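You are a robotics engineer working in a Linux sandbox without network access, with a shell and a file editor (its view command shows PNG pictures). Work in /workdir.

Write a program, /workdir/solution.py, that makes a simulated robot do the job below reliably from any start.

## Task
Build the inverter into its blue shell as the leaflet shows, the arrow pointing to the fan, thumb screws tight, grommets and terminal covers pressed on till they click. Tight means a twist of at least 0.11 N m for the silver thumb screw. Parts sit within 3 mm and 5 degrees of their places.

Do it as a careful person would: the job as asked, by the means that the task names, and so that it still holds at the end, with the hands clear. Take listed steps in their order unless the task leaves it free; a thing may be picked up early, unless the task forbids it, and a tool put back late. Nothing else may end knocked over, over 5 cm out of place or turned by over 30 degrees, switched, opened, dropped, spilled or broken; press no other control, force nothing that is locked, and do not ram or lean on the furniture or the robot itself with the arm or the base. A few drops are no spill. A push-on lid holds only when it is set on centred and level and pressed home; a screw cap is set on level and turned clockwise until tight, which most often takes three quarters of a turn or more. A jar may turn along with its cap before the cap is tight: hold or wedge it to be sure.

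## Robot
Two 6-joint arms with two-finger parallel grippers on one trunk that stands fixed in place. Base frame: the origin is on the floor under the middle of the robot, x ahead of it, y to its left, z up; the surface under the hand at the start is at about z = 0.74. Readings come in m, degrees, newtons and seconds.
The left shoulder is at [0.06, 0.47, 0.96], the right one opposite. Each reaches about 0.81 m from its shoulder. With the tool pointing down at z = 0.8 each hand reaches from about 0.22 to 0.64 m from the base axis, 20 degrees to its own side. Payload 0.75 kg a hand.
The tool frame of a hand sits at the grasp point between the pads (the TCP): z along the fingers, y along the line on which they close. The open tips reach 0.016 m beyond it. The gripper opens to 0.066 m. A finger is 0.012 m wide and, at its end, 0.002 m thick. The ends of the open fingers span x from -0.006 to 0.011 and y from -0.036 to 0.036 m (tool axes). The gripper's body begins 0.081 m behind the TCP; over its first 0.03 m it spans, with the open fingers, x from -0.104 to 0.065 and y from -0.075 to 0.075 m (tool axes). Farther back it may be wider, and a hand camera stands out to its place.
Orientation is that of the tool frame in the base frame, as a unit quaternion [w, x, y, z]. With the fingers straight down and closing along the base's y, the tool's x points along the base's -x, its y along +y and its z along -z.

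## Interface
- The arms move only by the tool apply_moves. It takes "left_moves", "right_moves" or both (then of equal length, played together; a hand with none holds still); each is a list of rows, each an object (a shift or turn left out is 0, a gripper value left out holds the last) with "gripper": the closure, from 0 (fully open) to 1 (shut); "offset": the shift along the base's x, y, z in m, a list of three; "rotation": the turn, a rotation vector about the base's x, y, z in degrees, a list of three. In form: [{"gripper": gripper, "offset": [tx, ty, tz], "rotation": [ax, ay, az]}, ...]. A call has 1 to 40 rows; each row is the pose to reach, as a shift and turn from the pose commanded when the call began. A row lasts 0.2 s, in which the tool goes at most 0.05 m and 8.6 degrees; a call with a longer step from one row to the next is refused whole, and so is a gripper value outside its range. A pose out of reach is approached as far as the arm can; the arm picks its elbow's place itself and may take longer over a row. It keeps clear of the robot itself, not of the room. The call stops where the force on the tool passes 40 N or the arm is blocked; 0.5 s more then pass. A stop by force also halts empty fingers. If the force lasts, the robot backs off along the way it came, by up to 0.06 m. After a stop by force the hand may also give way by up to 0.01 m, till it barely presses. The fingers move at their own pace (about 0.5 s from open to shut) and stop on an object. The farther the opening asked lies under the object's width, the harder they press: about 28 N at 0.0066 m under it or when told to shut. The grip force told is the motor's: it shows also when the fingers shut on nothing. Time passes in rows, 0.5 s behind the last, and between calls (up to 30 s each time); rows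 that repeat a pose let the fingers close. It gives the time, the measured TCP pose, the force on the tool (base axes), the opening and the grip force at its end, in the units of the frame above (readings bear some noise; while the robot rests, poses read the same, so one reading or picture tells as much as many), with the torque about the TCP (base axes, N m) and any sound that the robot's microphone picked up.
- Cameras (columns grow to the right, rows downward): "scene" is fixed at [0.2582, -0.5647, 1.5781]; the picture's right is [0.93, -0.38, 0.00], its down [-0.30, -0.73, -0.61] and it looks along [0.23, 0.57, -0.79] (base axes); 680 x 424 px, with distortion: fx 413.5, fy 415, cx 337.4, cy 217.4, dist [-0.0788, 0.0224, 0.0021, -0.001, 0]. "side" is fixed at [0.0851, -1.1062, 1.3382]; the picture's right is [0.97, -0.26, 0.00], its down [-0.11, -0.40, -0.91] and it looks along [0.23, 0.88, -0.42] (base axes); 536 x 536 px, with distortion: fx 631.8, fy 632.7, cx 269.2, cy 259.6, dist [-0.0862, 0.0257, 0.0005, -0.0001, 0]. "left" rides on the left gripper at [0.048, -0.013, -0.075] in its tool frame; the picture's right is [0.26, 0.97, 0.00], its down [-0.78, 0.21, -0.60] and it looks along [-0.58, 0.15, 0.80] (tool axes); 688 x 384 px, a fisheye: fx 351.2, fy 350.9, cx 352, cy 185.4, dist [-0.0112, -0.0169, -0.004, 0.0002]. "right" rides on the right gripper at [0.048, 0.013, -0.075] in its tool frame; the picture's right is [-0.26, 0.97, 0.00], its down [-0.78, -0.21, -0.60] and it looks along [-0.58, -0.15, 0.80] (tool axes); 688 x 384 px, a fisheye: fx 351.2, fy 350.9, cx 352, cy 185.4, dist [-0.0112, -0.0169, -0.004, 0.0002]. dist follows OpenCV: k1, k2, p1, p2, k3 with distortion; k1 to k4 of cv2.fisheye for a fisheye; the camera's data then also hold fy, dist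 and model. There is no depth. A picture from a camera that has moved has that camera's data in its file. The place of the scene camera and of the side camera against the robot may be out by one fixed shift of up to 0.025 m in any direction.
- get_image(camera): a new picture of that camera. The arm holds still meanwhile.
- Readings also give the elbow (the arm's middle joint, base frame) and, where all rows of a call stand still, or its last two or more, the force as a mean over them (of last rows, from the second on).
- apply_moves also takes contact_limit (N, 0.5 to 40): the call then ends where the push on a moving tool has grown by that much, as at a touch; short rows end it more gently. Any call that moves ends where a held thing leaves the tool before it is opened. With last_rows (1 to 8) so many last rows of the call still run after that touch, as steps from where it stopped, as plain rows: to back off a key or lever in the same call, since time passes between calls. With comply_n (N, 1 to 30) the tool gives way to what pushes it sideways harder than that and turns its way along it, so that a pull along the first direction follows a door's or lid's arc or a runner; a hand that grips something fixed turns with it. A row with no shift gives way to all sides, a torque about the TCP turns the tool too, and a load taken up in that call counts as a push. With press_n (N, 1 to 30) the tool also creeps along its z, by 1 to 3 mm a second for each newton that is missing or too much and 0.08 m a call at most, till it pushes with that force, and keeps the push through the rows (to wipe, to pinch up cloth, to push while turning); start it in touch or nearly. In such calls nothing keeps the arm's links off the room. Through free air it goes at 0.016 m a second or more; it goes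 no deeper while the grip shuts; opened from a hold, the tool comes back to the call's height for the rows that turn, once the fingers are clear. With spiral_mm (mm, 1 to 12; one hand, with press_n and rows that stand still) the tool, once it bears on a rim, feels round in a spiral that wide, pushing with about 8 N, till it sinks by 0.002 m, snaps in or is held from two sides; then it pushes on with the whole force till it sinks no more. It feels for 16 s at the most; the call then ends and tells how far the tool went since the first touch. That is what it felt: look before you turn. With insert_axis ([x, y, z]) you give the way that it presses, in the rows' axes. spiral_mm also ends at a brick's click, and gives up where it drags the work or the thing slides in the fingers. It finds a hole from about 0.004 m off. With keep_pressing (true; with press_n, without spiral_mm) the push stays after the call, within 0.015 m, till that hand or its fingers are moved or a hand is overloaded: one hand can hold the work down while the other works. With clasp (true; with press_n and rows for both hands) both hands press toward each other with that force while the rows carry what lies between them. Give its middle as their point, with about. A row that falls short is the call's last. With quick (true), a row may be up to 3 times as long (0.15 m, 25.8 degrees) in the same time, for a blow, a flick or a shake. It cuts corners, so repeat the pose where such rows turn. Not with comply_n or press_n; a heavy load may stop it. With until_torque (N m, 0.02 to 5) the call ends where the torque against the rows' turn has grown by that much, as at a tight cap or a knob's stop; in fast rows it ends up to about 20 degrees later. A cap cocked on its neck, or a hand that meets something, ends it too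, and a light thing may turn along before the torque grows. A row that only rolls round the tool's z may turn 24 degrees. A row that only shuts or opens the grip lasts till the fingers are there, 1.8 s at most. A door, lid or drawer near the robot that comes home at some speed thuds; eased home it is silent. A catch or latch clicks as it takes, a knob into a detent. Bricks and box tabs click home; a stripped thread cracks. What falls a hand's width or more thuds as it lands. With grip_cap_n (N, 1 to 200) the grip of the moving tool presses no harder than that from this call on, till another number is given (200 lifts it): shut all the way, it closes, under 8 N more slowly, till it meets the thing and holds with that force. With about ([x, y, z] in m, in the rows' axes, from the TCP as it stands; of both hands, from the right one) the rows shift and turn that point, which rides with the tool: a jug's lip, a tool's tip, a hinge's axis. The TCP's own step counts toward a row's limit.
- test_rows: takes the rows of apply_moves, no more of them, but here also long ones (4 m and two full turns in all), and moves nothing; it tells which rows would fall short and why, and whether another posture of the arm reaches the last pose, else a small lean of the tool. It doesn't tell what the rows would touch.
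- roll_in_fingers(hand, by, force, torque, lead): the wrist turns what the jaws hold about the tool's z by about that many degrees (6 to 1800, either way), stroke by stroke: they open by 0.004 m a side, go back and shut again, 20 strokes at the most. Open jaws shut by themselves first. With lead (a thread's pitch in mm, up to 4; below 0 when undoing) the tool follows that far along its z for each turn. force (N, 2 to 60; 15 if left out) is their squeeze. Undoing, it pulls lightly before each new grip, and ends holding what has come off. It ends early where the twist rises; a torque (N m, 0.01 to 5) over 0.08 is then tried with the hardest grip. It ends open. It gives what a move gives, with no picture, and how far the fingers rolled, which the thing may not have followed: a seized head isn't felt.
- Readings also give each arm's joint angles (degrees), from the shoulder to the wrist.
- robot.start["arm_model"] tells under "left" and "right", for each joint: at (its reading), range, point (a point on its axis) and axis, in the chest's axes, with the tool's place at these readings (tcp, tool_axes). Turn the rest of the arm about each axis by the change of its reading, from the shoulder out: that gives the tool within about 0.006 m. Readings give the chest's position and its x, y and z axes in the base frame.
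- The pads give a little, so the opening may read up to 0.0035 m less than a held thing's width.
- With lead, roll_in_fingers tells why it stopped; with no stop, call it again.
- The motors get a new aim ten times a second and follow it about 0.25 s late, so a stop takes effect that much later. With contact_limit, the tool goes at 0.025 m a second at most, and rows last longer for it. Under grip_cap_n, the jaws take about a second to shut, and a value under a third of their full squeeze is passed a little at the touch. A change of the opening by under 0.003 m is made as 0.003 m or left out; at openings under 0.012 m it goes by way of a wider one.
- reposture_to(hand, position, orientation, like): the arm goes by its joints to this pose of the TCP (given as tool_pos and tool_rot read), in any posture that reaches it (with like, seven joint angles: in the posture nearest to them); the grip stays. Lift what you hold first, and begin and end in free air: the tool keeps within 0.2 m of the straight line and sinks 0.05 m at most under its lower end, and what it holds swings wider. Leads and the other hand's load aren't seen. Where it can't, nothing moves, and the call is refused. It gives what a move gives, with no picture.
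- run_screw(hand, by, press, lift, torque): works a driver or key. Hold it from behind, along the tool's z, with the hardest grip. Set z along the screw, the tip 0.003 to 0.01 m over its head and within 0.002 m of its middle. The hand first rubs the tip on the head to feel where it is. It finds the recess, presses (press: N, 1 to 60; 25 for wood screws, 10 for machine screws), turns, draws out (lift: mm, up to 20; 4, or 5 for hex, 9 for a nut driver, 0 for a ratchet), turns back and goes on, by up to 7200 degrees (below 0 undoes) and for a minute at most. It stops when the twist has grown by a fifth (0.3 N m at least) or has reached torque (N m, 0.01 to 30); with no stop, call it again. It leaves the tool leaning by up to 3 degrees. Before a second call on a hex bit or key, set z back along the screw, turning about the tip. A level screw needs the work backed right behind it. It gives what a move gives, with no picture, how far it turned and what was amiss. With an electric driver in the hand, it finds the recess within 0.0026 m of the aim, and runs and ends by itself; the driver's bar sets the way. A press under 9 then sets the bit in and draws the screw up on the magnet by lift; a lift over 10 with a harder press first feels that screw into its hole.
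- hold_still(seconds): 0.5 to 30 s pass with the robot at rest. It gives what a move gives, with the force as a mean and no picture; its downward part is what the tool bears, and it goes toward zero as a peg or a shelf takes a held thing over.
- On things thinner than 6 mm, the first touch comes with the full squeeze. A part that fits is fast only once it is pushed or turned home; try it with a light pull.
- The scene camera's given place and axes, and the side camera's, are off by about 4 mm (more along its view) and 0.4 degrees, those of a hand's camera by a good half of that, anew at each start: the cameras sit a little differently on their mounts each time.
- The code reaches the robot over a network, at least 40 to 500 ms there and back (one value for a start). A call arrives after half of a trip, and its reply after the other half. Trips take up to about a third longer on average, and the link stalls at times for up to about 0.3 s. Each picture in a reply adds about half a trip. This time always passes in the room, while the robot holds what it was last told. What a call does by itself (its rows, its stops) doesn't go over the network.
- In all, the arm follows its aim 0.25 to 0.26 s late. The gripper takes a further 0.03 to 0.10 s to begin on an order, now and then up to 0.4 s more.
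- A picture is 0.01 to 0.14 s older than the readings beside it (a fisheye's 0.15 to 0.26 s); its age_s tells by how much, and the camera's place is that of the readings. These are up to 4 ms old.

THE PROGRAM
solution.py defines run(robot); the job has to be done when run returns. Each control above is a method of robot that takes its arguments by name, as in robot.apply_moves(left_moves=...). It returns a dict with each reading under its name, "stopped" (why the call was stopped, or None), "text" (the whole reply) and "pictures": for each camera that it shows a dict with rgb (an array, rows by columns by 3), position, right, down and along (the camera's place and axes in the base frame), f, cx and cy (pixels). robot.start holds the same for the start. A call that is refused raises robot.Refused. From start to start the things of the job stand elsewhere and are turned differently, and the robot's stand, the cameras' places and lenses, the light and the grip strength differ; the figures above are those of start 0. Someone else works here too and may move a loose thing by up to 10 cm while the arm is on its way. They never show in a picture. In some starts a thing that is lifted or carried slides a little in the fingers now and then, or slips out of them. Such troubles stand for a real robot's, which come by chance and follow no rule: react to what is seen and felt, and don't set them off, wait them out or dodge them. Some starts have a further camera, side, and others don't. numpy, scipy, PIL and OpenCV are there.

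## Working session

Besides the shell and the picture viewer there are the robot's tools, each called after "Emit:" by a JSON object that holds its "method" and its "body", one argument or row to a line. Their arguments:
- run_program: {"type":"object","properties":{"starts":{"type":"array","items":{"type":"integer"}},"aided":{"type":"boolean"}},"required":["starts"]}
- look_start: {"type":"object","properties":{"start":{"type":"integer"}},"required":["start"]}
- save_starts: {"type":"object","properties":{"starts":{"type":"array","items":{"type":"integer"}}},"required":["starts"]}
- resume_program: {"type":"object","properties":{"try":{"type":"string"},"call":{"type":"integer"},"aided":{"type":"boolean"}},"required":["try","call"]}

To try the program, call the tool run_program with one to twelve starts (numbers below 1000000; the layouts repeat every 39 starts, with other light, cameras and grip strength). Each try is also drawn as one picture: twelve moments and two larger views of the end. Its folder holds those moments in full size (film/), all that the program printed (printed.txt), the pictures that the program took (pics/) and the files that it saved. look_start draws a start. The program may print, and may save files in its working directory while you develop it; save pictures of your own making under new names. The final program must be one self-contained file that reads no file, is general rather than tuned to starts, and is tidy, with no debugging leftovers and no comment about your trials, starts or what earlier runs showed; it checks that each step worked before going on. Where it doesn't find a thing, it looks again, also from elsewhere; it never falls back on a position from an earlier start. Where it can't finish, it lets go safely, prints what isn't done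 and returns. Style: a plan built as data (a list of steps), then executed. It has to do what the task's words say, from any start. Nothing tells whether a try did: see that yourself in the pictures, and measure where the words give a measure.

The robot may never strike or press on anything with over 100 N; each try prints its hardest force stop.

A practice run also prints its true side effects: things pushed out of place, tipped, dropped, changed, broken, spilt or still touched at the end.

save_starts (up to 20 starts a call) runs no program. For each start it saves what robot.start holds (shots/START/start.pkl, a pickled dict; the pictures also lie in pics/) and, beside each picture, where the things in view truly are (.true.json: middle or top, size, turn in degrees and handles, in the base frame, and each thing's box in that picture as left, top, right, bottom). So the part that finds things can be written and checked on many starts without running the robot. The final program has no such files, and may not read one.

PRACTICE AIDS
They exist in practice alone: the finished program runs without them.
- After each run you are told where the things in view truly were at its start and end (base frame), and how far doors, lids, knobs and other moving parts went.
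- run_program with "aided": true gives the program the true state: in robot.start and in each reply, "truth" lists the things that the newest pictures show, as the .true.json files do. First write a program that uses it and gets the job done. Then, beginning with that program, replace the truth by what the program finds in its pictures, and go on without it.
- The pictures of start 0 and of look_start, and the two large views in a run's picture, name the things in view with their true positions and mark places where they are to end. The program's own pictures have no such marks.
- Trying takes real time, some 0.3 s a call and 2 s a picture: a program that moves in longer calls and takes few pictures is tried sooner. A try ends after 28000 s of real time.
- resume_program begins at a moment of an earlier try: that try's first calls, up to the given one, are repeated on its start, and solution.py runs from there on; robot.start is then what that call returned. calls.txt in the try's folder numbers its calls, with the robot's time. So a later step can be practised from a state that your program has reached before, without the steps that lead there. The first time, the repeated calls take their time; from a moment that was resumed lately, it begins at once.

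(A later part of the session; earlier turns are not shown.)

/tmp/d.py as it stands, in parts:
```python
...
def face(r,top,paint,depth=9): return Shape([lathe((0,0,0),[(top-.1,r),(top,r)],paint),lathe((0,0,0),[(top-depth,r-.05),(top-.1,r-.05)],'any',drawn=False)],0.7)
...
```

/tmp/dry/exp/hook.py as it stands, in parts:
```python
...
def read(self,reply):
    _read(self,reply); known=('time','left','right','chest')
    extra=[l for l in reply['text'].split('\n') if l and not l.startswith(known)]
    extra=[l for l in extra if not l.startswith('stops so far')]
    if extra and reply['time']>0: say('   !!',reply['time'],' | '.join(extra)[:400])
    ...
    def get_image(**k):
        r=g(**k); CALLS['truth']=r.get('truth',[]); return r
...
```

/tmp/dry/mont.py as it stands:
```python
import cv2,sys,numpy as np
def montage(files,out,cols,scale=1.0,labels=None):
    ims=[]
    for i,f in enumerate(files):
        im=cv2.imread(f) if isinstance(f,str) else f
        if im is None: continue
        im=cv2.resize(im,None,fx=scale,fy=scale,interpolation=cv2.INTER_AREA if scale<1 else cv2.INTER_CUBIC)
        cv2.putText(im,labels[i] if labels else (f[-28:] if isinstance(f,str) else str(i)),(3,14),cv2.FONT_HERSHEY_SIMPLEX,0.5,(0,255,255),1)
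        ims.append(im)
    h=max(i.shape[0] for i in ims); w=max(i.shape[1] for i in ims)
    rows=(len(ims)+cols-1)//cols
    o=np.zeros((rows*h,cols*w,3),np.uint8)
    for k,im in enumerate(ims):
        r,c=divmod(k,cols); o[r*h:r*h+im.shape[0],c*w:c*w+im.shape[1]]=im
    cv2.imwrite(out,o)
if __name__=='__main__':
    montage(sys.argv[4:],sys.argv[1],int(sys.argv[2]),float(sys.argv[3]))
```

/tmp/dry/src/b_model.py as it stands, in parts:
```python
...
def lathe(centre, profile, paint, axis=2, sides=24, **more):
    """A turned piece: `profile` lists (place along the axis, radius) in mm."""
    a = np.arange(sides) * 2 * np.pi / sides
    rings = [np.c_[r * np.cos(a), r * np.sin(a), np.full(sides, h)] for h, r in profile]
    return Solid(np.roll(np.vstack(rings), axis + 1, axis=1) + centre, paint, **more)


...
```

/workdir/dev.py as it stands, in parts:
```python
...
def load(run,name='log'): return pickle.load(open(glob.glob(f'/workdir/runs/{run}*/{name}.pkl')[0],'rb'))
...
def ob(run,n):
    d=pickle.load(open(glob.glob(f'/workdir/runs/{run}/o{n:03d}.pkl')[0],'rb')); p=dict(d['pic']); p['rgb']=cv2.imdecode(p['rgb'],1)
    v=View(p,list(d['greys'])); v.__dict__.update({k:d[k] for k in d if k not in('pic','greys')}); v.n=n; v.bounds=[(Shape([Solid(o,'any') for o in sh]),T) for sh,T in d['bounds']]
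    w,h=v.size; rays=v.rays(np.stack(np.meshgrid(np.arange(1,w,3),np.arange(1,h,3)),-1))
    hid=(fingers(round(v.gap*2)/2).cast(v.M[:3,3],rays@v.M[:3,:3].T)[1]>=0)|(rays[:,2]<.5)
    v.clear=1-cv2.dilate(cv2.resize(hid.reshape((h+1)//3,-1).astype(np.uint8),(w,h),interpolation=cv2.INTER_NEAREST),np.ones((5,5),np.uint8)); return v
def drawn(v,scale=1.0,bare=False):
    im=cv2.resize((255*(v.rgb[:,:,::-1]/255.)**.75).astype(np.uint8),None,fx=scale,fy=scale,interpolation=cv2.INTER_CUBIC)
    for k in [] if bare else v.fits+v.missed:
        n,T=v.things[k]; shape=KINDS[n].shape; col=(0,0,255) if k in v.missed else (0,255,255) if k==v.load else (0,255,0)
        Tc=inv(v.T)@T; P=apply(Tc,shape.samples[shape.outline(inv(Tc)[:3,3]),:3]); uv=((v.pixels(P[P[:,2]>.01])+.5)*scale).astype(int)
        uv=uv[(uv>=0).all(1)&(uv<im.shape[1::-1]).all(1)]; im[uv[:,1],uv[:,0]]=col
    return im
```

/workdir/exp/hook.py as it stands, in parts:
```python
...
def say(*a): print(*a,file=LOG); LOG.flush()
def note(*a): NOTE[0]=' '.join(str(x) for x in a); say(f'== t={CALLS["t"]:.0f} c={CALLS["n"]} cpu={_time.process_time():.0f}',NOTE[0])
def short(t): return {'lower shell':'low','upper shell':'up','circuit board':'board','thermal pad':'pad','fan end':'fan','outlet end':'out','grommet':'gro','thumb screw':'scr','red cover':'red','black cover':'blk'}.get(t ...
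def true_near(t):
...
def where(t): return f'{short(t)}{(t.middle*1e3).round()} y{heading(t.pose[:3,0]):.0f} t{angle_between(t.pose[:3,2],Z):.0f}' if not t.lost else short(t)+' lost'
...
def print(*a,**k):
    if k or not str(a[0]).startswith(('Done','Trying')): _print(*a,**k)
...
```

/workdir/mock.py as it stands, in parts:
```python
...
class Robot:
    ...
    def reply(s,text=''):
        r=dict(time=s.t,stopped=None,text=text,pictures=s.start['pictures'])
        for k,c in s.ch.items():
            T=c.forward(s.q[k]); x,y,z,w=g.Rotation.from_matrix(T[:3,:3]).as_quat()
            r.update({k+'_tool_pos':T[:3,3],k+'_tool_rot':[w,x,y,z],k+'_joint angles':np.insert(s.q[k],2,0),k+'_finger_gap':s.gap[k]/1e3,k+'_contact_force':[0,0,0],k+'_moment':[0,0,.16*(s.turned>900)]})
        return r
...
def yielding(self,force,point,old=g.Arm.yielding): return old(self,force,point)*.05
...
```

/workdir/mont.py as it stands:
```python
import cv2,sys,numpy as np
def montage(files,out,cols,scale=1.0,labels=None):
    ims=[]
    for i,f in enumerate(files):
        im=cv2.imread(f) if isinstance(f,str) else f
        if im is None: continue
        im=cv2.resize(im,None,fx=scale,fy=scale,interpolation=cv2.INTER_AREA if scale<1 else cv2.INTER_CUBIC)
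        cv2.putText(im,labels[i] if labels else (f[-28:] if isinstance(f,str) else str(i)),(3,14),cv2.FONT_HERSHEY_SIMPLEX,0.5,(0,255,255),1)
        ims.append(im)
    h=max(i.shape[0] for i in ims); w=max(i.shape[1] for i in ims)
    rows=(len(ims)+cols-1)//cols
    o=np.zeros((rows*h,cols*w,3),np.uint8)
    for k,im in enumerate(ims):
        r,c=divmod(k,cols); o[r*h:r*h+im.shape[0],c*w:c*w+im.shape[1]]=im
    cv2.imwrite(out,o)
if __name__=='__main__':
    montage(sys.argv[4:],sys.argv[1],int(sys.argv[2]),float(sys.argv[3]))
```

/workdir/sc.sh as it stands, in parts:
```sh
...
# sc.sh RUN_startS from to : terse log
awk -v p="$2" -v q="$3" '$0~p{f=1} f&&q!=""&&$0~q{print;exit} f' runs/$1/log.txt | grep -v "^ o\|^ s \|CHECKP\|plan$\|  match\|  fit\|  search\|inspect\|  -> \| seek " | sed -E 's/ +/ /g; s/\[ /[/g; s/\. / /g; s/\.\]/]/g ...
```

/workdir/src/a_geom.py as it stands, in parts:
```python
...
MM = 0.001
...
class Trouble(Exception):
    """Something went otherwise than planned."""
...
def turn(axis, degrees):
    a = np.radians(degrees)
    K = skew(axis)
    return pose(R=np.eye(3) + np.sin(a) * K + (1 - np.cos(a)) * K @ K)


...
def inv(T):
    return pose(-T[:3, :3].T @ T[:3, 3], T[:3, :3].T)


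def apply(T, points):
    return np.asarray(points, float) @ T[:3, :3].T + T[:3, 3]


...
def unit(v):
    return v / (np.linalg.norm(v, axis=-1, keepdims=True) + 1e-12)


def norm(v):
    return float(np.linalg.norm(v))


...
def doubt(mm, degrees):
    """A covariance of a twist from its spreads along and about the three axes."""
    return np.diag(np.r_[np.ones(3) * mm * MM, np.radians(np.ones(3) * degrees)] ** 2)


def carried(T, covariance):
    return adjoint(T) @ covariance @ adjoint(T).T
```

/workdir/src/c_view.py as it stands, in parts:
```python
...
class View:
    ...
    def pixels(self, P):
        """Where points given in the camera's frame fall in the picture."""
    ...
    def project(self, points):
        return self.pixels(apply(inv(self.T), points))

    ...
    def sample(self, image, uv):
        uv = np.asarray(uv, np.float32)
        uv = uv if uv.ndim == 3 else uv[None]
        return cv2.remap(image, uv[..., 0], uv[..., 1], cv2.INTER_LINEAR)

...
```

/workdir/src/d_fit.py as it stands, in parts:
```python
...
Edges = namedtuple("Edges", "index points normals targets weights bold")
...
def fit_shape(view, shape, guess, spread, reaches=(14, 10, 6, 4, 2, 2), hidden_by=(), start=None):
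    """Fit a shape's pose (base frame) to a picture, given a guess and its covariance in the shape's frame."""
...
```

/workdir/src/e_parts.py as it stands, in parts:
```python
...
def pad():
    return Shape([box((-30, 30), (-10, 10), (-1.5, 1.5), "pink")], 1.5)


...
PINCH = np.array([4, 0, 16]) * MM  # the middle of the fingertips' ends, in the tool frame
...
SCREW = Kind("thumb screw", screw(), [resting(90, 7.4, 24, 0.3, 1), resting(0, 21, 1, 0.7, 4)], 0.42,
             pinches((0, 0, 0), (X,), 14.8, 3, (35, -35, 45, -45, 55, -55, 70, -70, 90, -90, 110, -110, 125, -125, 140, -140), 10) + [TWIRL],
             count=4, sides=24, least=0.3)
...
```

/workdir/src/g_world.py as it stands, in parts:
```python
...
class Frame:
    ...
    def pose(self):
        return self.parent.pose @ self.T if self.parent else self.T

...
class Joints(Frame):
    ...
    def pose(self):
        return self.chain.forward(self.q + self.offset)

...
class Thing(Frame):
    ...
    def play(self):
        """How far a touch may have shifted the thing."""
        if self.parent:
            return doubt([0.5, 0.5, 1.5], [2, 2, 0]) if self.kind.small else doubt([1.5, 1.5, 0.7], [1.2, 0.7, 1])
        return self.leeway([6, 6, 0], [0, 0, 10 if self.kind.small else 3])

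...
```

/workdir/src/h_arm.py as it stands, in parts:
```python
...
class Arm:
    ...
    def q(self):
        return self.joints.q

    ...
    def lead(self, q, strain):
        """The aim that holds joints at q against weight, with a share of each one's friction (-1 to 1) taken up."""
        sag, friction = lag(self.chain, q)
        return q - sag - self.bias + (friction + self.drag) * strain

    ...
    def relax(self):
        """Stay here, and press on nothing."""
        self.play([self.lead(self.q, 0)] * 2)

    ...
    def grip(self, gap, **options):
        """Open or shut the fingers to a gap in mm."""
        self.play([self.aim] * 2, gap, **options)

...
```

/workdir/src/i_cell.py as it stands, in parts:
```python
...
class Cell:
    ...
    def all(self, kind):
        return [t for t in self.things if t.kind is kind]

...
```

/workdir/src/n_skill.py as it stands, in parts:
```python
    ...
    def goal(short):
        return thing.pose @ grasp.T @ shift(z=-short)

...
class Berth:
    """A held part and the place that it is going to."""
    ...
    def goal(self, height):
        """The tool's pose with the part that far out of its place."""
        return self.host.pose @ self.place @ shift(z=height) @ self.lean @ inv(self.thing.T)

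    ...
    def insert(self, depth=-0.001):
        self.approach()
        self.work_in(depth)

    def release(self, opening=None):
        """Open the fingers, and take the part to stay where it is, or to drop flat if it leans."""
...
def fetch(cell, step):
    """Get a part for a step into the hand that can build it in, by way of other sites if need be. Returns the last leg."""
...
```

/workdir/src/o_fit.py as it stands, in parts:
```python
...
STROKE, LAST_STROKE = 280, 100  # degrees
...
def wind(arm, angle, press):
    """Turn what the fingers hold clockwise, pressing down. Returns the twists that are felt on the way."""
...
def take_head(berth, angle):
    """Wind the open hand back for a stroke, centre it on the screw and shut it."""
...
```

View /workdir/v/see.png

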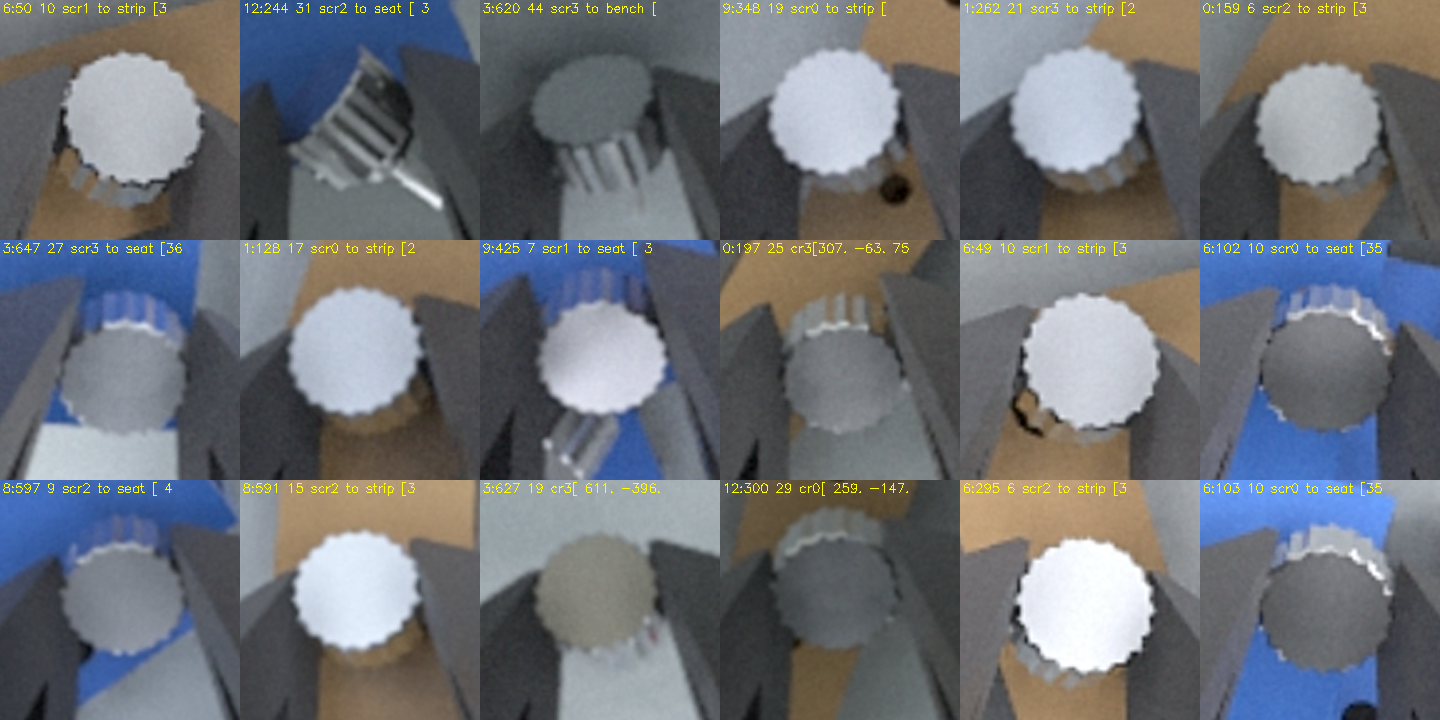

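```bash
cd /workdir && cat > /tmp/rim.py <<'E'
from dev import *
import dev
class Face(Shape):
    def __init__(self, radius, height):
        super().__init__([lathe((0,0,0),[(height-.01,radius),(height,radius)],'any')])
        a=np.arange(60)*np.pi/30
        self.rim=np.c_[radius*np.cos(a),radius*np.sin(a),np.full(60,height)]*MM
def find_rim(view, face, seen_as, reach, hidden_by=()):
    P=apply(seen_as,face.rim); uv=view.pixels(P); middle=uv.mean(axis=0)
    along=np.roll(uv,-1,axis=0)-np.roll(uv,1,axis=0)
    normals=unit(along[:,::-1]*(1,-1)); normals*=np.sign(((uv-middle)*normals).sum(axis=1,keepdims=True))
    size=np.abs(((uv-middle)*normals).sum(axis=1)).min()
    reach=int(min(reach+1,0.6*size))
    steps=np.arange(-reach-3,reach+4)
    line=uv[:,None]+steps[:,None]*normals[:,None]
    colour=np.mean([view.sample(view.colour,line+k*along[:,None]/2) for k in (-1,0,1)],axis=0)
    own=np.median(view.sample(view.colour,middle+0.4*(uv-middle))[0],axis=0)
    change=np.linalg.norm(colour[:,2:]-colour[:,:-2],axis=2)
    before,here,after=change[:,:-2],change[:,1:-1],change[:,2:]
    strange=np.linalg.norm(colour[:,:-4]-own,axis=2)
    score=np.tanh(np.maximum(here-1.0*view.grain,0)/0.04)*(here>=before)*(here>after)
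    score*=np.exp(-(np.maximum.accumulate(strange,axis=1)/(0.04+0.1*norm(own)/1.7+view.grain+0.25*here))**2)
    best=(score*np.exp(-0.5*(steps[2:-2]/(reach+.5))**2)).argmax(axis=1)
    pick=np.arange(len(uv)),best
    fine=0.5*(after[pick]-before[pick])/np.maximum(2*here[pick]-before[pick]-after[pick],1e-6)
    targets=uv+(steps[2:-2][best]+np.clip(fine,-.5,.5))[:,None]*normals
    keep=(view.sample(view.clear,uv)[0]>0)&((uv>3)&(uv<view.size-4)).all(axis=1)
    return Edges(np.flatnonzero(keep),face.rim[keep],normals[keep],targets[keep],np.where(score[pick]>.12,score[pick],0)[keep],np.ones(keep.sum(),bool))
_old=dev.find_edges
dev.find_edges=lambda v,s,*a:(find_rim if isinstance(s,Face) else _old)(v,s,*a)
FACES={'thumb screw':Face(7.15,4.5),'red cover':Face(9.4,9.5),'black cover':Face(9.4,9.5)}
def show(v,face,T,text,z=3,half=40):
    u,w=v.project(apply(T,face.rim.mean(0))).astype(int); im=drawn(v,z,True)
    e=find_rim(v,face,inv(v.T)@T,2)
    for p in (v.project(apply(T,face.rim))+.5)*z: cv2.circle(im,tuple(p.astype(int)),0,(0,255,0),-1)
    for p,k in zip((e.targets+.5)*z,e.weights):
        if k>0: cv2.circle(im,tuple(p.astype(int)),1,(0,0,255),-1)
    im=np.ascontiguousarray(im[max(0,(w-half)*z):,max(0,(u-half)*z):][:2*half*z,:2*half*z]); im=np.pad(im,((0,2*half*z-im.shape[0]),(0,2*half*z-im.shape[1]),(0,0)))
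    cv2.putText(im,text,(2,12),0,.42,(0,255,255),1); return im
def sheet(ims,k=6): ims=ims+[ims[0]*0]*(-len(ims)%k); cv2.imwrite('v/see.png',np.vstack([np.hstack(ims[i:i+k]) for i in range(0,len(ims),k)]))
E
cat > /tmp/a.py <<'E'
from rim import *
rows=pickle.load(open('v/held2.pkl','rb'))
S=[r for r in rows if r[2]=='thumb screw' and r[4]<50]
out=[]; prev=None
for run,n,k,note,a,ok in S:
    v=ob(run,n); T=v.things[v.load][1]; own=inv(v.tool)@T
    if note.startswith('take'): first=own; out.append([])
    if not out: continue
    guess=v.tool@first
    sp=carried(inv(first)@pose(PINCH),doubt([2.5,.5,2.5],[1.5,6,1.5]))
    f=fit_shape(v,FACES[k],guess,sp,(10,6,4,2,2))
    H=inv(v.tool)@f.T
    out[-1].append((run,n,note,f.cover,f.seen,apply(H,(0,0,.0045))*1e3,np.degrees(np.arctan2(H[0,2],-H[2,2])),np.degrees(np.arcsin(H[1,2])),f.T,np.degrees(np.arctan2(own[0,2],-own[2,2])),apply(own,(0,0,.0045))*1e3))
pickle.dump(out,open('v/rimfit.pkl','wb'))
for g in out[:22]:
    print(g[0][0],g[0][2][:30])
    for r in g[:7]: print('   ',r[1],r[2][:18],f'{r[3]:.2f}/{r[4]}',r[5],f'{r[6]:.1f} {r[7]:.1f}   old {r[9]:.1f}',r[10].round(1))
E
PYTHONPATH=$PYTHONPATH:.:/tmp python /tmp/a.py | head -120
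```

```text
035_start0 take scr2[ 670. -186.  747.] y
    155 take scr2[ 670. -1 0.80/40 [ 5.92 -0.13 10.11] 47.2 -0.0   old 44.1 [ 6.  -0.   9.1]
    156 bring scr2 to stri 1.00/40 [ 5.87 -0.21 10.19] 47.8 -0.1   old 29.9 [ 5.4 -0.7 11.8]
    157 bring scr2 to stri 1.00/41 [ 5.95 -0.24 10.17] 47.6 -0.1   old 29.7 [ 5.1 -0.8 12.4]
    158 bring scr2 to stri 1.00/41 [ 6.01 -0.22 10.08] 47.5 -0.1   old 29.7 [ 4.9 -0.8 12.7]
    159 bring scr2 to stri 1.00/41 [ 6.01 -0.23 10.08] 47.6 -0.1   old 26.7 [ 2.9 -1.  15.7]
035_start0 take scr2[ 609. -394.  747.] y
    175 take scr2[ 609. -3 0.65/40 [ 4.99 -0.05 10.83] 46.2 0.2   old 43.2 [ 5.  -0.  10.2]
    176 bring scr2 to stri 1.00/40 [ 4.66 -0.29 11.72] 46.9 -0.0   old 29.4 [ 4.9 -0.8 11.9]
    177 bring scr2 to stri 1.00/40 [ 4.79 -0.27 11.53] 47.7 -0.1   old 27.9 [ 3.2 -1.1 14.9]
    178 bring scr2 to stri 1.00/40 [ 4.79 -0.25 11.44] 47.2 -0.1   old 27.7 [ 2.9 -1.1 15.3]
    179 bring scr2 to stri 1.00/40 [ 4.64 -0.23 12.04] 50.0 0.1   old 27.6 [ 2.8 -1.1 15.7]
    180 bring scr2 to stri 1.00/38 [ 4.8  -0.27 12.44] 53.8 0.2   old 25.0 [ 1.2 -1.  17.6]
035_start0 take scr3[307. -63. 755.] y-13
    197 take scr3[307. -63 0.87/45 [-1.74 -0.55 11.31] 1.7 -0.4   old 6.1 [-0.8 -0.4 10.8]
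    198 bring scr3 to seat 0.95/44 [-1.96 -0.45 11.6 ] 1.8 -0.4   old 5.6 [-1.  -0.4 10.9]
    199 bring scr3 to seat 0.93/45 [-2.01 -0.4  11.68] 1.4 -0.3   old 5.5 [-1.  -0.4 11. ]
    200 bring scr3 to seat 0.93/45 [-2.03 -0.4  11.74] 1.5 -0.4   old 5.4 [-1.  -0.3 11. ]
    201 bring scr3 to seat 0.87/46 [-1.02 -0.51 11.43] 3.6 -0.4   old 7.5 [-0.2 -0.4 11. ]
035_start1 take scr0[ 578. -358.  747.] y
    124 take scr0[ 578. -3 0.75/40 [ 7.36 -0.12  9.67] 45.5 -0.1   old 44.6 [ 7.2 -0.1  9.4]
    125 bring scr0 to stri 1.00/40 [ 6.85 -0.3  10.53] 47.1 -0.0   old 40.4 [ 6.6 -0.2  9.7]
    126 bring scr0 to stri 1.00/40 [ 6.93 -0.32 10.44] 46.5 -0.1   old 40.6 [ 6.6 -0.2  9.8]
    127 bring scr0 to stri 1.00/40 [ 6.94 -0.27 10.42] 46.2 -0.1   old 40.8 [ 6.6 -0.3  9.9]
    128 bring scr0 to stri 1.00/40 [ 7.17 -0.27 10.08] 45.8 -0.0   old 40.7 [ 6.6 -0.3  9.9]
035_start1 take scr0[256. -41. 755.] y30 
    132 take scr0[256. -41 0.93/43 [-2.1  -0.33 12.13] -1.1 -0.0   old 3.6 [-1.1 -0.2 11.5]
    133 bring scr0 to seat 0.55/42 [-1.45 -0.04 11.42] 3.8 0.3   old 3.5 [-1.2 -0.1 11.5]
    134 bring scr0 to seat 0.75/40 [-0.95 -0.06 10.89] 5.4 0.2   old 3.5 [-1.2 -0.1 11.5]
    135 bring scr0 to seat 0.81/42 [-2.36 -0.18 12.23] -0.1 0.1   old 4.2 [-1.4 -0.  11.7]
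    136 bring scr0 to seat 0.73/44 [-2.4  -0.26 11.71] 0.4 0.1   old 4.7 [-1.6 -0.1 11.7]
    137 bring scr0 to seat 0.82/44 [-2.3  -0.41 10.49] 2.6 0.3   old 24.9 [-3.7 -0.8 13.8]
035_start1 take scr1[ 536. -358.  747.] y
    203 take scr1[ 536. -3 0.90/42 [ 7.33 -0.29 10.52] 48.2 -0.1   old 43.1 [ 7.3 -0.1  9.4]
    204 bring scr1 to stri 1.00/43 [ 7.04 -0.39 10.42] 45.5 -0.1   old 42.8 [ 7.1 -0.2  9.6]
    205 bring scr1 to stri 1.00/43 [ 7.11 -0.36 10.28] 45.2 -0.2   old 42.7 [ 7.1 -0.3  9.7]
    206 bring scr1 to stri 1.00/43 [ 7.13 -0.36 10.25] 45.0 -0.1   old 42.7 [ 7.  -0.3  9.8]
    207 bring scr1 to stri 1.00/42 [ 7.2  -0.34 10.09] 44.6 -0.0   old 42.8 [ 7.  -0.3  9.8]
035_start1 take scr1[256. -41. 755.] y30 
    211 take scr1[256. -41 0.50/38 [ 3.78 -0.29 12.25] 13.2 -0.7   old 13.4 [ 4.1 -0.2 11.9]
    212 bring scr1 to seat 0.41/37 [ 3.45 -0.33 12.15] 12.9 -0.7   old 13.1 [ 4.1 -0.2 11.9]
    213 bring scr1 to seat 0.51/37 [ 3.23 -0.41 12.58] 12.7 -0.7   old 13.1 [ 4.1 -0.2 11.8]
    214 bring scr1 to seat 0.49/37 [ 3.45 -0.38 12.23] 12.7 -0.7   old 13.2 [ 4.2 -0.3 11.7]
    215 bring scr1 to seat 0.46/37 [ 3.52 -0.24 11.67] 12.9 -0.7   old 12.5 [ 5.2 -0.2  9.5]
    216 bring scr1 to seat 0.44/36 [ 5.58 -0.17 12.34] 14.1 -0.6   old 18.6 [ 6.1 -0.3 11.6]
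035_start1 take scr2[326. -78. 747.] y25 
    233 take scr2[326. -78 0.75/40 [ 6.49 -0.25 11.73] 45.4 -0.1   old 42.0 [ 6.3 -0.1 11.1]
    234 bring scr2 to stri 1.00/40 [ 6.19 -0.35 12.03] 45.1 -0.3   old 42.3 [ 6.3 -0.2 11.2]
    235 bring scr2 to stri 1.00/40 [ 6.29 -0.31 11.84] 44.8 -0.3   old 42.4 [ 6.2 -0.2 11.2]
    236 bring scr2 to stri 1.00/40 [ 6.37 -0.32 11.65] 44.3 -0.3   old 42.5 [ 6.2 -0.2 11.3]
    237 bring scr2 to stri 1.00/40 [ 6.4  -0.29 11.6 ] 43.6 -0.3   old 42.6 [ 6.2 -0.2 11.4]
035_start1 take scr2[255. -43. 754.] y45 
    241 take scr2[255. -43 0.41/39 [ 1.63 -0.53 14.32] 3.9 -0.7   old 7.1 [ 2.6 -0.5 13.4]
    242 bring scr2 to seat 0.38/39 [ 1.24 -0.51 14.32] 1.3 -0.6   old 12.2 [ 3.1 -0.2 13.8]
    243 bring scr2 to benc 0.00/2 [ 2.64 -0.46 13.4 ] 7.1 -0.6   old 12.2 [ 3.1 -0.2 13.8]
035_start1 take scr3[215. -51. 747.] y91 
    259 take scr3[215. -51 0.79/39 [ 7.47  0.05 10.71] 43.1 0.4   old 44.5 [ 7.3 -0.1 10.9]
    260 bring scr3 to stri 1.00/40 [ 7.06 -0.27 11.57] 48.1 0.2   old 44.4 [ 7.2 -0.1 11. ]
    261 bring scr3 to stri 1.00/40 [ 7.14 -0.23 11.48] 47.4 0.1   old 44.2 [ 7.1 -0.2 11.1]
    262 bring scr3 to stri 1.00/38 [ 7.14 -0.21 11.5 ] 47.4 0.1   old 44.2 [ 7.  -0.2 11.2]
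    263 bring scr3 to stri 1.00/38 [ 7.11 -0.21 11.58] 46.3 0.0   old 44.2 [ 7.  -0.3 11.3]
035_start1 take scr3[259. -45. 754.] y45 
    267 take scr3[259. -45 0.75/40 [-0.61 -0.15 10.04] -1.0 -0.2   old 0.7 [-0.3 -0.   9.9]
    268 bring scr3 to seat 0.90/42 [-0.64 -0.18 10.09] -1.6 -0.1   old 1.6 [-0.1 -0.1  9.9]
    269 bring scr3 to seat 0.81/42 [-0.67 -0.13 10.1 ] -1.3 -0.1   old 2.0 [-0.  -0.   9.8]
    270 bring scr3 to seat 0.83/42 [-0.63 -0.13 10.02] -1.7 -0.1   old 2.1 [-0.  -0.   9.8]
    271 bring scr3 to seat 0.83/42 [-0.76 -0.17 10.16] -1.3 -0.1   old 2.3 [-0.  -0.   9.8]
    272 bring scr3 to seat 0.78/40 [-0.35 -0.12 10.05] -1.6 -0.0   old 2.8 [ 0.5 -0.   9.7]
    273 bring scr3 to seat 0.88/40 [ 0.28 -0.29  9.48] 0.5 0.0   old 22.0 [-1.4 -0.7 13.9]
035_start12 take scr2[ 365. -186.  747.] y
    221 take scr2[ 365. -1 0.74/38 [ 7.07 -0.15  9.92] 42.8 -0.0   old 43.2 [ 7.  -0.2  9.9]
    222 bring scr2 to stri 1.00/38 [ 6.55 -0.31 11.12] 46.1 -0.4   old 42.9 [ 6.8 -0.3 10. ]
    223 bring scr2 to stri 1.00/38 [ 6.66 -0.31 10.92] 45.8 -0.4   old 42.9 [ 6.7 -0.3 10.1]
    224 bring scr2 to stri 1.00/38 [ 6.69 -0.3  10.85] 45.6 -0.4   old 42.9 [ 6.7 -0.3 10.2]
    225 bring scr2 to stri 1.00/38 [ 6.76 -0.29 10.72] 45.3 -0.3   old 42.9 [ 6.7 -0.3 10.2]
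035_start12 take scr2[ 260. -147.  755.] y
    229 take scr2[ 260. -1 0.62/39 [ 3.08 -0.5   8.99] 9.5 -1.0   old 10.8 [ 3.4 -0.4  9. ]
    230 bring scr2 to seat 0.74/42 [ 1.91 -0.32 10.6 ] 6.1 -0.9   old 10.2 [ 3.2 -0.3  9.2]
    231 bring scr2 to seat 0.76/42 [ 1.96 -0.3  10.42] 6.4 -0.9   old 9.8 [ 3.1 -0.3  9.4]
    232 bring scr2 to seat 0.76/42 [ 1.94 -0.29 10.46] 6.6 -0.9   old 25.6 [ 1.5 -0.8  9.8]
    233 bring scr2 to seat 0.51/39 [ 2.92 -0.07  9.32] 9.5 -0.6   old 27.2 [ 0.2 -0.9  8.5]
    234 bring scr2 to seat 0.29/41 [ 4.21 -0.42  9.48] 10.8 -0.9   old 32.9 [ 3.9 -1.1 11.6]
    235 bring scr2 to benc 0.00/39 [ 3.41 -0.38  8.96] 10.8 -0.9   old 33.0 [ 4.  -1.  11.1]
035_start12 take scr2[ 263. -148.  755.] y
    240 take scr2[ 263. -1 0.07/54 [-0.04  0.86 15.35] -1.9 0.7   old -1.3 [-0.8  0.9 14.8]
    241 bring scr2 to seat 0.07/54 [-0.15  0.94 15.62] -2.5 0.7   old -1.3 [-0.8  0.9 14.8]
    242 bring scr2 to seat 0.06/53 [-0.31  0.88 15.41] -2.5 0.7   old -1.3 [-0.8  0.9 14.8]
    243 bring scr2 to seat 0.02/53 [-0.04  0.9  15.36] -1.8 0.7   old -1.3 [-0.8  0.9 14.8]
    244 bring scr2 to seat 0.10/52 [-0.02  0.95 15.57] -2.1 0.7   old -1.8 [-2.5  1.1 16. ]
035_start12 take scr0[217. -48. 747.] y91 
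    284 take scr0[217. -48 0.88/40 [ 6.93 -0.34 14.9 ] 73.1 0.6   old 69.9 [ 6.8 -0.2 14.3]
    285 bring scr0 to benc 0.95/41 [ 7.   -0.3  14.62] 72.6 0.4   old 69.9 [ 6.7 -0.3 14.4]
    286 bring scr0 to benc 0.93/41 [ 6.98 -0.31 14.65] 72.6 0.4   old 69.8 [ 6.6 -0.3 14.5]
    287 bring scr0 to benc 0.95/41 [ 6.95 -0.28 14.67] 72.5 0.5   old 69.8 [ 6.6 -0.3 14.5]
035_start12 take scr0[ 609. -394.  747.] y
    292 take scr0[ 609. -3 0.87/38 [ 6.46 -0.28 10.6 ] 49.2 -0.3   old 44.9 [ 6.5 -0.1  9.5]
    293 bring scr0 to stri 1.00/38 [ 6.27 -0.28 10.49] 48.3 -0.2   old 44.2 [ 6.2 -0.1  9.8]
    294 bring scr0 to stri 1.00/38 [ 6.36 -0.27 10.35] 48.0 -0.2   old 43.8 [ 6.1 -0.2  9.9]
    295 bring scr0 to stri 1.00/38 [ 6.33 -0.27 10.41] 47.8 -0.2   old 43.7 [ 6.1 -0.2 10. ]
    296 bring scr0 to stri 1.00/38 [ 6.43 -0.25 10.21] 47.4 -0.1   old 43.7 [ 6.1 -0.2 10. ]
035_start12 take scr0[ 259. -147.  755.] y
    300 take scr0[ 259. -1 0.81/37 [ 2.96 -0.07 11.29] -0.5 -0.1   old 0.2 [0.4 0.  9.4]
    301 bring scr0 to seat 0.76/38 [ 2.97 -0.15 10.88] 0.3 -0.3   old -0.4 [ 1.  -0.3  8.2]
    302 bring scr0 to seat 0.57/37 [ 4.1  -0.01 10.11] 4.0 0.1   old 1.6 [ 2.7 -0.4 10.3]
    303 bring scr0 to seat 0.43/37 [ 4.02 -0.09 10.08] 3.3 -0.0   old 1.5 [ 2.8 -0.3 10.2]
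    304 bring scr0 to seat 0.18/39 [0.14 0.02 9.31] -0.0 0.0   old 20.0 [ 3.2 -0.3 11. ]
035_start12 take scr0[ 608. -393.  747.] y
    322 take scr0[ 608. -3 0.79/38 [ 6.41 -0.05 10.08] 44.9 -0.2   old 45.0 [ 6.2 -0.1 10.2]
    323 bring scr0 to stri 1.00/39 [ 6.01 -0.25 11.1 ] 46.8 -0.2   old 44.4 [ 6.  -0.1 10.4]
    324 bring scr0 to stri 1.00/39 [ 5.97 -0.25 11.15] 46.6 -0.3   old 44.3 [ 6.  -0.1 10.5]
    325 bring scr0 to stri 1.00/39 [ 6.01 -0.24 11.08] 46.6 -0.3   old 44.2 [ 6.  -0.2 10.5]
    326 bring scr0 to stri 1.00/39 [ 6.04 -0.27 11.04] 46.1 -0.3   old 44.2 [ 6.  -0.2 10.5]
035_start12 take scr0[ 262. -149.  755.] y
    330 take scr0[ 262. -1 0.73/45 [-3.26 -0.57 11.34] 1.4 -0.7   old 7.7 [-1.8 -0.5 10.4]
    331 bring scr0 to seat 0.80/45 [-2.41 -0.38 10.64] 6.3 -0.9   old 6.5 [-2.  -0.4 10.5]
    332 bring scr0 to seat 0.78/45 [-2.31 -0.39 10.5 ] 6.4 -0.8   old 6.0 [-2.1 -0.4 10.6]
    333 bring scr0 to seat 0.84/45 [-2.42 -0.38 10.66] 6.3 -0.9   old 5.6 [-2.2 -0.4 10.7]
    334 bring scr0 to seat 0.93/45 [-2.79 -0.43 10.54] 7.2 -1.0   old 5.0 [-3.  -0.4 11. ]
035_start2 take scr3[309. -29. 755.] y-12
    149 take scr3[309. -29 0.89/44 [-1.93 -0.4  12.47] 0.2 0.0   old 4.5 [-1.  -0.2 11.8]
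```

```bash
cd /workdir && cat > /tmp/b.py <<'E'
from rim import *
out=pickle.load(open('v/rimfit.pkl','rb'))
R={(r[0],r[1]):r for g in out for r in g}
ims=[]
for run,ns in (('035_start1',(132,133,134,136,137,211,212,215,216,241,242,268)),('035_start12',(229,230,233,300,301,302))):
    for n in ns:
        r=R[run,n]; ims.append(show(ob(run,n),FACES['thumb screw'],r[8],f'{run[9:]}:{n} {r[3]:.2f} {r[6]:.0f}'))
sheet(ims)
E
PYTHONPATH=$PYTHONPATH:.:/tmp python /tmp/b.py
```

```text
(no output)
```

View /workdir/v/see.png

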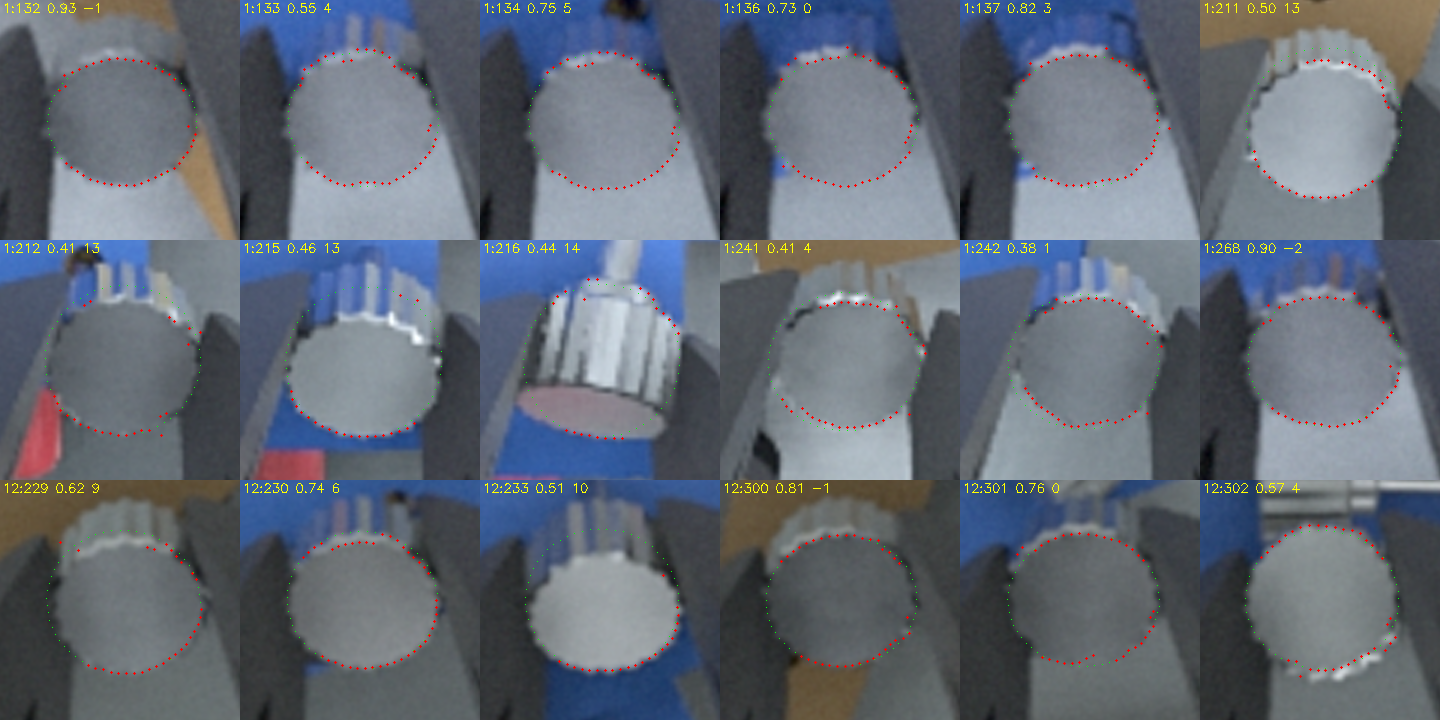

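```bash
cd /workdir && grep -n "CHECKPOINT\|STEP\|== .*take scr\|bring scr" runs/035_start2/log.txt | cut -c1-130 | head -30; grep -h "  wind" runs/035_start2/log.txt | cut -c1-60 | head -44 | awk '{printf "%s:%s,%s g%s | ", $2,$3,$4,$6} END{print ""}'; grep -rl "roll_in_fingers" exp old runs/*/printed.txt 2>/dev/null | head; cat build.py
```

```text
98:CHECKPOINT 65 140.3
169:CHECKPOINT 150 302.5
198:== t=349 c=179 cpu=48 take scr1[416. -38. 747.] y-103 t90 right tilt 55 w 14.8 q [ 63.2  51.8  74.4 -43.1  54.1 -77.3]
205:== t=367 c=188 cpu=49 bring scr1 to strip [309.7 -62.8 761.7] q [  40.7   63.6   57.    43.3   96.8 -134.3]
244:== t=519 c=266 cpu=51 bring scr1 to bench [409.8 -36.2 747.2] q [ 68.   56.8  77.2 -69.2  59.7 -54.9]
252:CHECKPOINT 280 547.8
254:== t=548 c=280 cpu=53 take scr1[416. -47. 751.] y-107 t89 right tilt 55 w 14.8 q [ 62.9  51.3  74.3 -41.8  56.4 -75.2]
267:CHECKPOINT 290 574.2
269:== t=574 c=290 cpu=56 take scr1[378. -29. 747.] y-102 t90 right tilt 90 w 14.8 q [54.1 52.3 64.4  0.  63.7 66.6]
276:== t=602 c=305 cpu=57 bring scr1 to bench [ 610.  -400.   747.4] q [  7.2  55.3  58.2  -0.1  67.2 -82. ]
292:== t=630 c=321 cpu=59 take scr3[ 405. -179.  747.] y-113 t91 right tilt 55 w 14.8 q [ 56.6  37.4 106.5 -55.5  44.2 -56.5]
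299:== t=649 c=332 cpu=60 bring scr3 to strip [309.4 -28.9 761.7] q [  42.    58.2   66.5   49.6   82.1 -127.3]
321:CHECKPOINT 376 720.4
341:STEP fan end 779
342:CHECKPOINT 407 778.9
344:CHECKPOINT 407 778.9
363:STEP outlet end 842
364:CHECKPOINT 445 841.5
366:CHECKPOINT 445 841.5
388:STEP upper shell 907
389:CHECKPOINT 482 906.7
391:CHECKPOINT 482 906.7
392:== t=907 c=482 cpu=80 take scr3[309. -29. 755.] y-120 t2 right tilt 0 w 14.8 q [  60.9   42.9   80.5   -1.9   54.9 -133.3]
399:== t=933 c=494 cpu=82 bring scr3 to seat [ 413.8 -151.5  808.9] q [  42.6   31.7   90.    -3.3   55.3 -138.4]
455:CHECKPOINT 628 1140.8
457:CHECKPOINT 628 1140.8
458:== t=1141 c=628 cpu=91 take scr1[ 610. -394.  747.] y-0 t90 right tilt 45 w 14.8 q [  -8.4   62.    57.4   46.4   75.2 -116.4]
465:== t=1159 c=637 cpu=91 bring scr1 to strip [309.8 -96.8 761.7] q [ 41.4  31.4 123.2 101.3  32.6  37.3]
476:== t=1194 c=658 cpu=95 take scr1[310. -93. 755.] y0 t0 right tilt 0 w 14.8 q [ 56.3  35.4  94.9  -0.5  50.1 -93.4]
483:== t=1217 c=669 cpu=96 bring scr1 to strip [309.2   5.1 761.6] q [ 61.7  49.5  66.9   0.6  63.9 -43.5]
280:0.070,0.010 g13.5 | 280:0.020,0.010 g13.3 | 280:0.040,0.060 g13.5 | 280:-0.020,0.040 g13.3 | 279:0.000,0.010 g13.4 | 280:-0.010,0.040 g13.5 | 280:0.020,0.020 g13.3 | 280:0.070,0.150 g13.5 | 100:0.130,0.070 g13.3 | 100:0.090,0.100 g13.4 | 280:0.170,0.180 g13.3 | 100:0.170,0.110 g13.3 | 280:-0.070,-0.060 g13.4 | 
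exp/e5.py
import sys,glob
"""build.py [extra files]: concatenates src/*.py (all, or those before the letter given as -x) and extras into solution.py"""
args=sys.argv[1:]; upto='z'
if args and args[0].startswith('-'): upto=args.pop(0)[1]
s=''.join(open(f).read() for f in sorted(glob.glob('/workdir/src/*.py')) if f.split('/')[-1][0]<=upto)
for a in args: s+='\n\n'+open(a).read()
if args: s='import os; os.environ["OMP_NUM_THREADS"]=os.environ["OPENBLAS_NUM_THREADS"]="1"\n'+s
open('/workdir/solution.py','w').write(s); compile(s,'solution.py','exec'); print(len(s.splitlines()),'lines')
```

```bash
cd /workdir && ls runs/035_start2 | grep -v "^o[0-9]" | tr '\n' ' '; sed -n 1,6p runs/035_start2/calls.txt; cat runs/035_start2/printed.txt | head; cat shots/2/pics/*scene*.true.json 2>/dev/null | python -c "
import json,sys
d=json.load(sys.stdin)
for t in (d if isinstance(d,list) else d.get('things',d)):
    if 'screw' in str(t): print(t)
" | head -3
```

```text
calls.txt ck0065.pkl ck0150.pkl ck0280.pkl ck0290.pkl ck0376.pkl ck0407.pkl ck0445.pkl ck0482.pkl ck0628.pkl ck1032.pkl ck1133.pkl film film.png log.txt nudges.txt pics printed.txt solution.py steers.txt 1 1.7 s reposture_to
2 3.6 s reposture_to
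3 5.8 s apply_moves
4 5.9 s get_image
5 8.8 s apply_moves
6 8.9 s get_image
FAILED thumb screw enough
{'name': 'silver thumb screw', 'centre': [0.386, 0.107, 0.747], 'size': [0.015, 0.015, 0.022], 'yaw': 177.0, 'tilt': 90, 'foot_top_z': [0.74, 0.755], 'box': [277, 188, 285, 194]}
{'name': 'silver thumb screw', 'centre': [0.405, -0.182, 0.747], 'size': [0.015, 0.015, 0.022], 'yaw': -24.0, 'tilt': 90, 'foot_top_z': [0.74, 0.755], 'box': [306, 265, 317, 273]}
{'name': 'silver thumb screw', 'centre': [0.281, 0.147, 0.747], 'size': [0.015, 0.015, 0.022], 'yaw': -41.0, 'tilt': 90, 'foot_top_z': [0.74, 0.755], 'box': [236, 186, 245, 192]}
```

```bash
cd /workdir && grep -n -B8 -A8 "roll_in_fingers" exp/e5.py | cut -c1-220; grep -l "roll_in" runs/*/calls.txt | head; sed -n 392,420p runs/035_start2/log.txt | cut -c1-170
```

```text
22-        h=(inv(seat)@th.T@spin)[2,3]
23-        top=[Grasp(turn(X,180)@shift(z=.003-.016),14.8,28,0)]
24-        w=best_way(cell,th,top,spins(up.pose@seat@shift(z=h),12),spins(up.pose@seat@shift(z=h),12))
25-        if not w: say('no top grasp'); continue
26-        a=w.arm; g=lambda d: up.pose@rel0@top[0].T@shift(z=-d); rel0=inv(up.pose)@w.pick.pose
27-        note('turn',a.side,w.pick.q.round()); cell.travel(a,a.joints_for(g(.03),w.pick.q),28); cell.observe(a); a.glide(g(.012)); cell.observe(a); a.glide(g(0),pace=.005); tips=shift(z=.013)@turn(X,180)
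28-        a.settle(g(0)@tips,tips,(.5,.5,.7,1,1,5)); cell.observe(a)
29-        for k in range(4):
30:            a.read(robot.roll_in_fingers(hand=a.side,by=1080,force=15,torque=.15,lead=.7)); a.lose_aim(); state(a,f'rolled {twist(inv(g(0))@a.tool.pose)*SIX}'); cell.observe(a)
31-        a.swing_to(a.joints_for(shift(z=.04)@a.tool.pose)); cell.observe(a)
runs/015_start27/calls.txt
== t=907 c=482 cpu=80 take scr3[309. -29. 755.] y-120 t2 right tilt 0 w 14.8 q [  60.9   42.9   80.5   -1.9   54.9 -133.3]
 o147 r scr3:0.46/1.1 low:0.83/0.8 strip:0.91/1.0 scr0:0.64/1.0 gro1:0.93/0.9 | up:0.19(31) gro3:0.00(22)
 o148 r scr3:0.55/0.1 low:0.75/0.2 strip:0.92/0.1 scr0:0.68/0.2 gro1:0.95/0.1 | up:0.10(39)
 s n=2 left=1.15 [ 0.4  0.5  0.9 -0.2  0.4  0.3]
  shut 13.3 [ 0.4  0.6  1.  -0.1  0.4  0.3] scr3[309. -29. 755.] y15 t3 true[310. -31. 755.] y-31.0 t0
 o149 r scr3:0.88/2.3 low:0.92/0.9 strip:0.96/0.4 up:0.47/1.1 scr0:0.65/0.5 gro1:0.97/0.3 | gro3:0.23(87)
  inhand 13.3 [-1.4  0.2 -2.8  0.1  4.5 -0.3]
== t=933 c=494 cpu=82 bring scr3 to seat [ 413.8 -151.5  808.9] q [  42.6   31.7   90.    -3.3   55.3 -138.4]
 o150 r scr3:0.59/0.1 low:0.89/1.0 strip:0.80/0.6 up:0.87/1.4 fan:0.65/1.1 | 
 o151 r scr3:0.49/0.0 low:0.90/0.6 strip:0.78/0.7 up:0.77/0.7 fan:0.72/0.6 | 
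 s n=3 left=0.79 [ 0.5  0.2  2.4 -0.5 -0.1  0.3]
 o152 r scr3:0.49/0.0 low:0.78/0.3 strip:0.73/0.4 up:0.83/0.3 fan:0.71/0.2 | 
 s n=5 left=0.93 [ 0.6  0.9  3.  -0.3 -0.2 -0.5]
  entered 0.01 [ 0.4  0.9  8.3 -0.5 -0.  -0.5] F [5.  4.4 0.3] gap 13.3
 o153 r scr3:0.41/0.0 low:0.85/0.2 strip:0.79/0.2 fan:0.70/0.3 | up:0.40(144)
  sunk True [-0.9 -0.   3.3 -0.2  0.2  0.3] F [ 0.7  2.2 -0.3] gap 13.3
  wind 280 0.070 0.010 gap 13.5 F [-2.7 -1.9  0.4]
 o154 r scr3:0.37/1.6 low:0.89/0.8 strip:0.93/0.4 fan:0.70/0.8 | up:0.38(119) gro3:0.33(57)
 s n=6 left=1.40 [-0.8 -0.6  0.3  0.  -0.6 -1.9]
  head [-0.6 -0.   2.3] TRUEOFF[-0.7  0.1  4.6] y22 t0
  wind 280 0.020 0.010 gap 13.3 F [-0.9 -2.4  2.2]
 o155 r scr3:0.53/1.6 low:0.86/0.6 strip:0.90/0.3 fan:0.66/1.5 | up:0.26(100) gro3:0.30(53)
 s n=1 left=0.54 [ 0.1 -0.3  0.1 -0.1 -0.4  0. ]
  head [-0.7 -0.1  2. ] TRUEOFF[-0.2 -0.9  4.6] y15 t0
  wind 280 0.040 0.060 gap 13.5 F [ 0.7  0.9 -0.4]
 o156 r scr3:0.49/1.7 low:0.86/1.3 strip:0.90/0.6 fan:0.68/1.6 | up:0.31(107) gro3:0.38(40)
 s n=1 left=1.06 [ 0.1 -0.1  0.6 -0.2 -0.1  0. ]
  head [-0.7 -0.2  1.7] TRUEOFF[0.1 0.  3.6] y5 t0
  wind 280 -0.020 0.040 gap 13.3 F [1.7 0.  0.9]
```

```bash
cd /workdir && cat > exp/t1.py <<'E'
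def scr_true(cell,arm):
    r=cell.robot.get_image(camera=arm.side); c=[x for x in r.get('truth',[]) if 'screw' in x['name'] and x['centre'][2]>.79]
    return ' '.join(f"z{x['centre'][2]*1e3:.0f} y{x['yaw']} t{x['tilt']}" for x in c)
def brief(arm): return f"aim-q {arm.chain.sense*(arm.aim-arm.q)[5]:.2f} q {arm.chain.sense*arm.q[5]:.1f} M {arm.moment[2]:.2f} Fz {arm.force[2]:.1f} gap {arm.gap:.1f} grip {arm.reply[arm.side+'_grasp_force']}"
def carry_out(cell,stances,steps):
    step=steps[0]
    if step.kind is not SCREW: return
    for t in cell.all(SCREW):
        if t.rest is not SCREW.rests[1]: t.seat=np.eye(4)
    berth=Berth(cell,fetch(cell,step)); arm=berth.arm
    berth.place = berth.place @ turn(Z, STROKE / 2 + arm.chain.sense * arm.reach(berth.goal(0))[5])
    berth.insert(0.0045); say('X in',scr_true(cell,arm)); berth.release(); say('X released',scr_true(cell,arm))
    cell.robot.hold_still(seconds=2); say('X later',scr_true(cell,arm))
    for k in range(7):
        a=take_head(berth,STROKE); say('X took',scr_true(cell,arm)); wind(arm,a,2); arm.relax(); arm.grip(28); say('X stroke',k,scr_true(cell,arm))
    for k in range(2):
        take_head(berth,STROKE); start=arm.lead(arm.q,0)+arm.yielding(-2*Z,PINCH); say('X took',brief(arm),scr_true(cell,arm))
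        for t in range(20,281,20):
            arm.play([start+arm.clockwise*(t-5)]+[start+arm.clockwise*t]*3); say('X',t,brief(arm),scr_true(cell,arm))
        arm.relax(); arm.grip(28)
    take_head(berth,100); start=arm.lead(arm.q,0); say('X took',brief(arm),scr_true(cell,arm))
    for t in np.arange(.4,5,.4):
        arm.play([start+arm.clockwise*t]*4); say('X fine',round(t,1),brief(arm))
    say('X',scr_true(cell,arm)); arm.relax(); arm.grip(28)
    for tq in (.08,.12,.16,.22,.3):
        take_head(berth,100); start=arm.lead(arm.q,0)
        try: arm.play([start+arm.clockwise*t for t in np.arange(2,41,2)],until_torque=tq)
        except Stopped: pass
        say('X until',tq,brief(arm),scr_true(cell,arm)); arm.relax(); arm.grip(28)
    for tq in (.12,.2,.35):
        take_head(berth,100)
        arm.read(cell.robot.roll_in_fingers(hand=arm.side,by=120,force=30,torque=tq,lead=.5)); arm.aim=arm.lead(arm.q,0); say('X roll',tq,brief(arm),scr_true(cell,arm)); arm.grip(28)
    raise Trouble('end')
E
python build.py exp/hook.py exp/t1.py
```

```text
2829 lines
```

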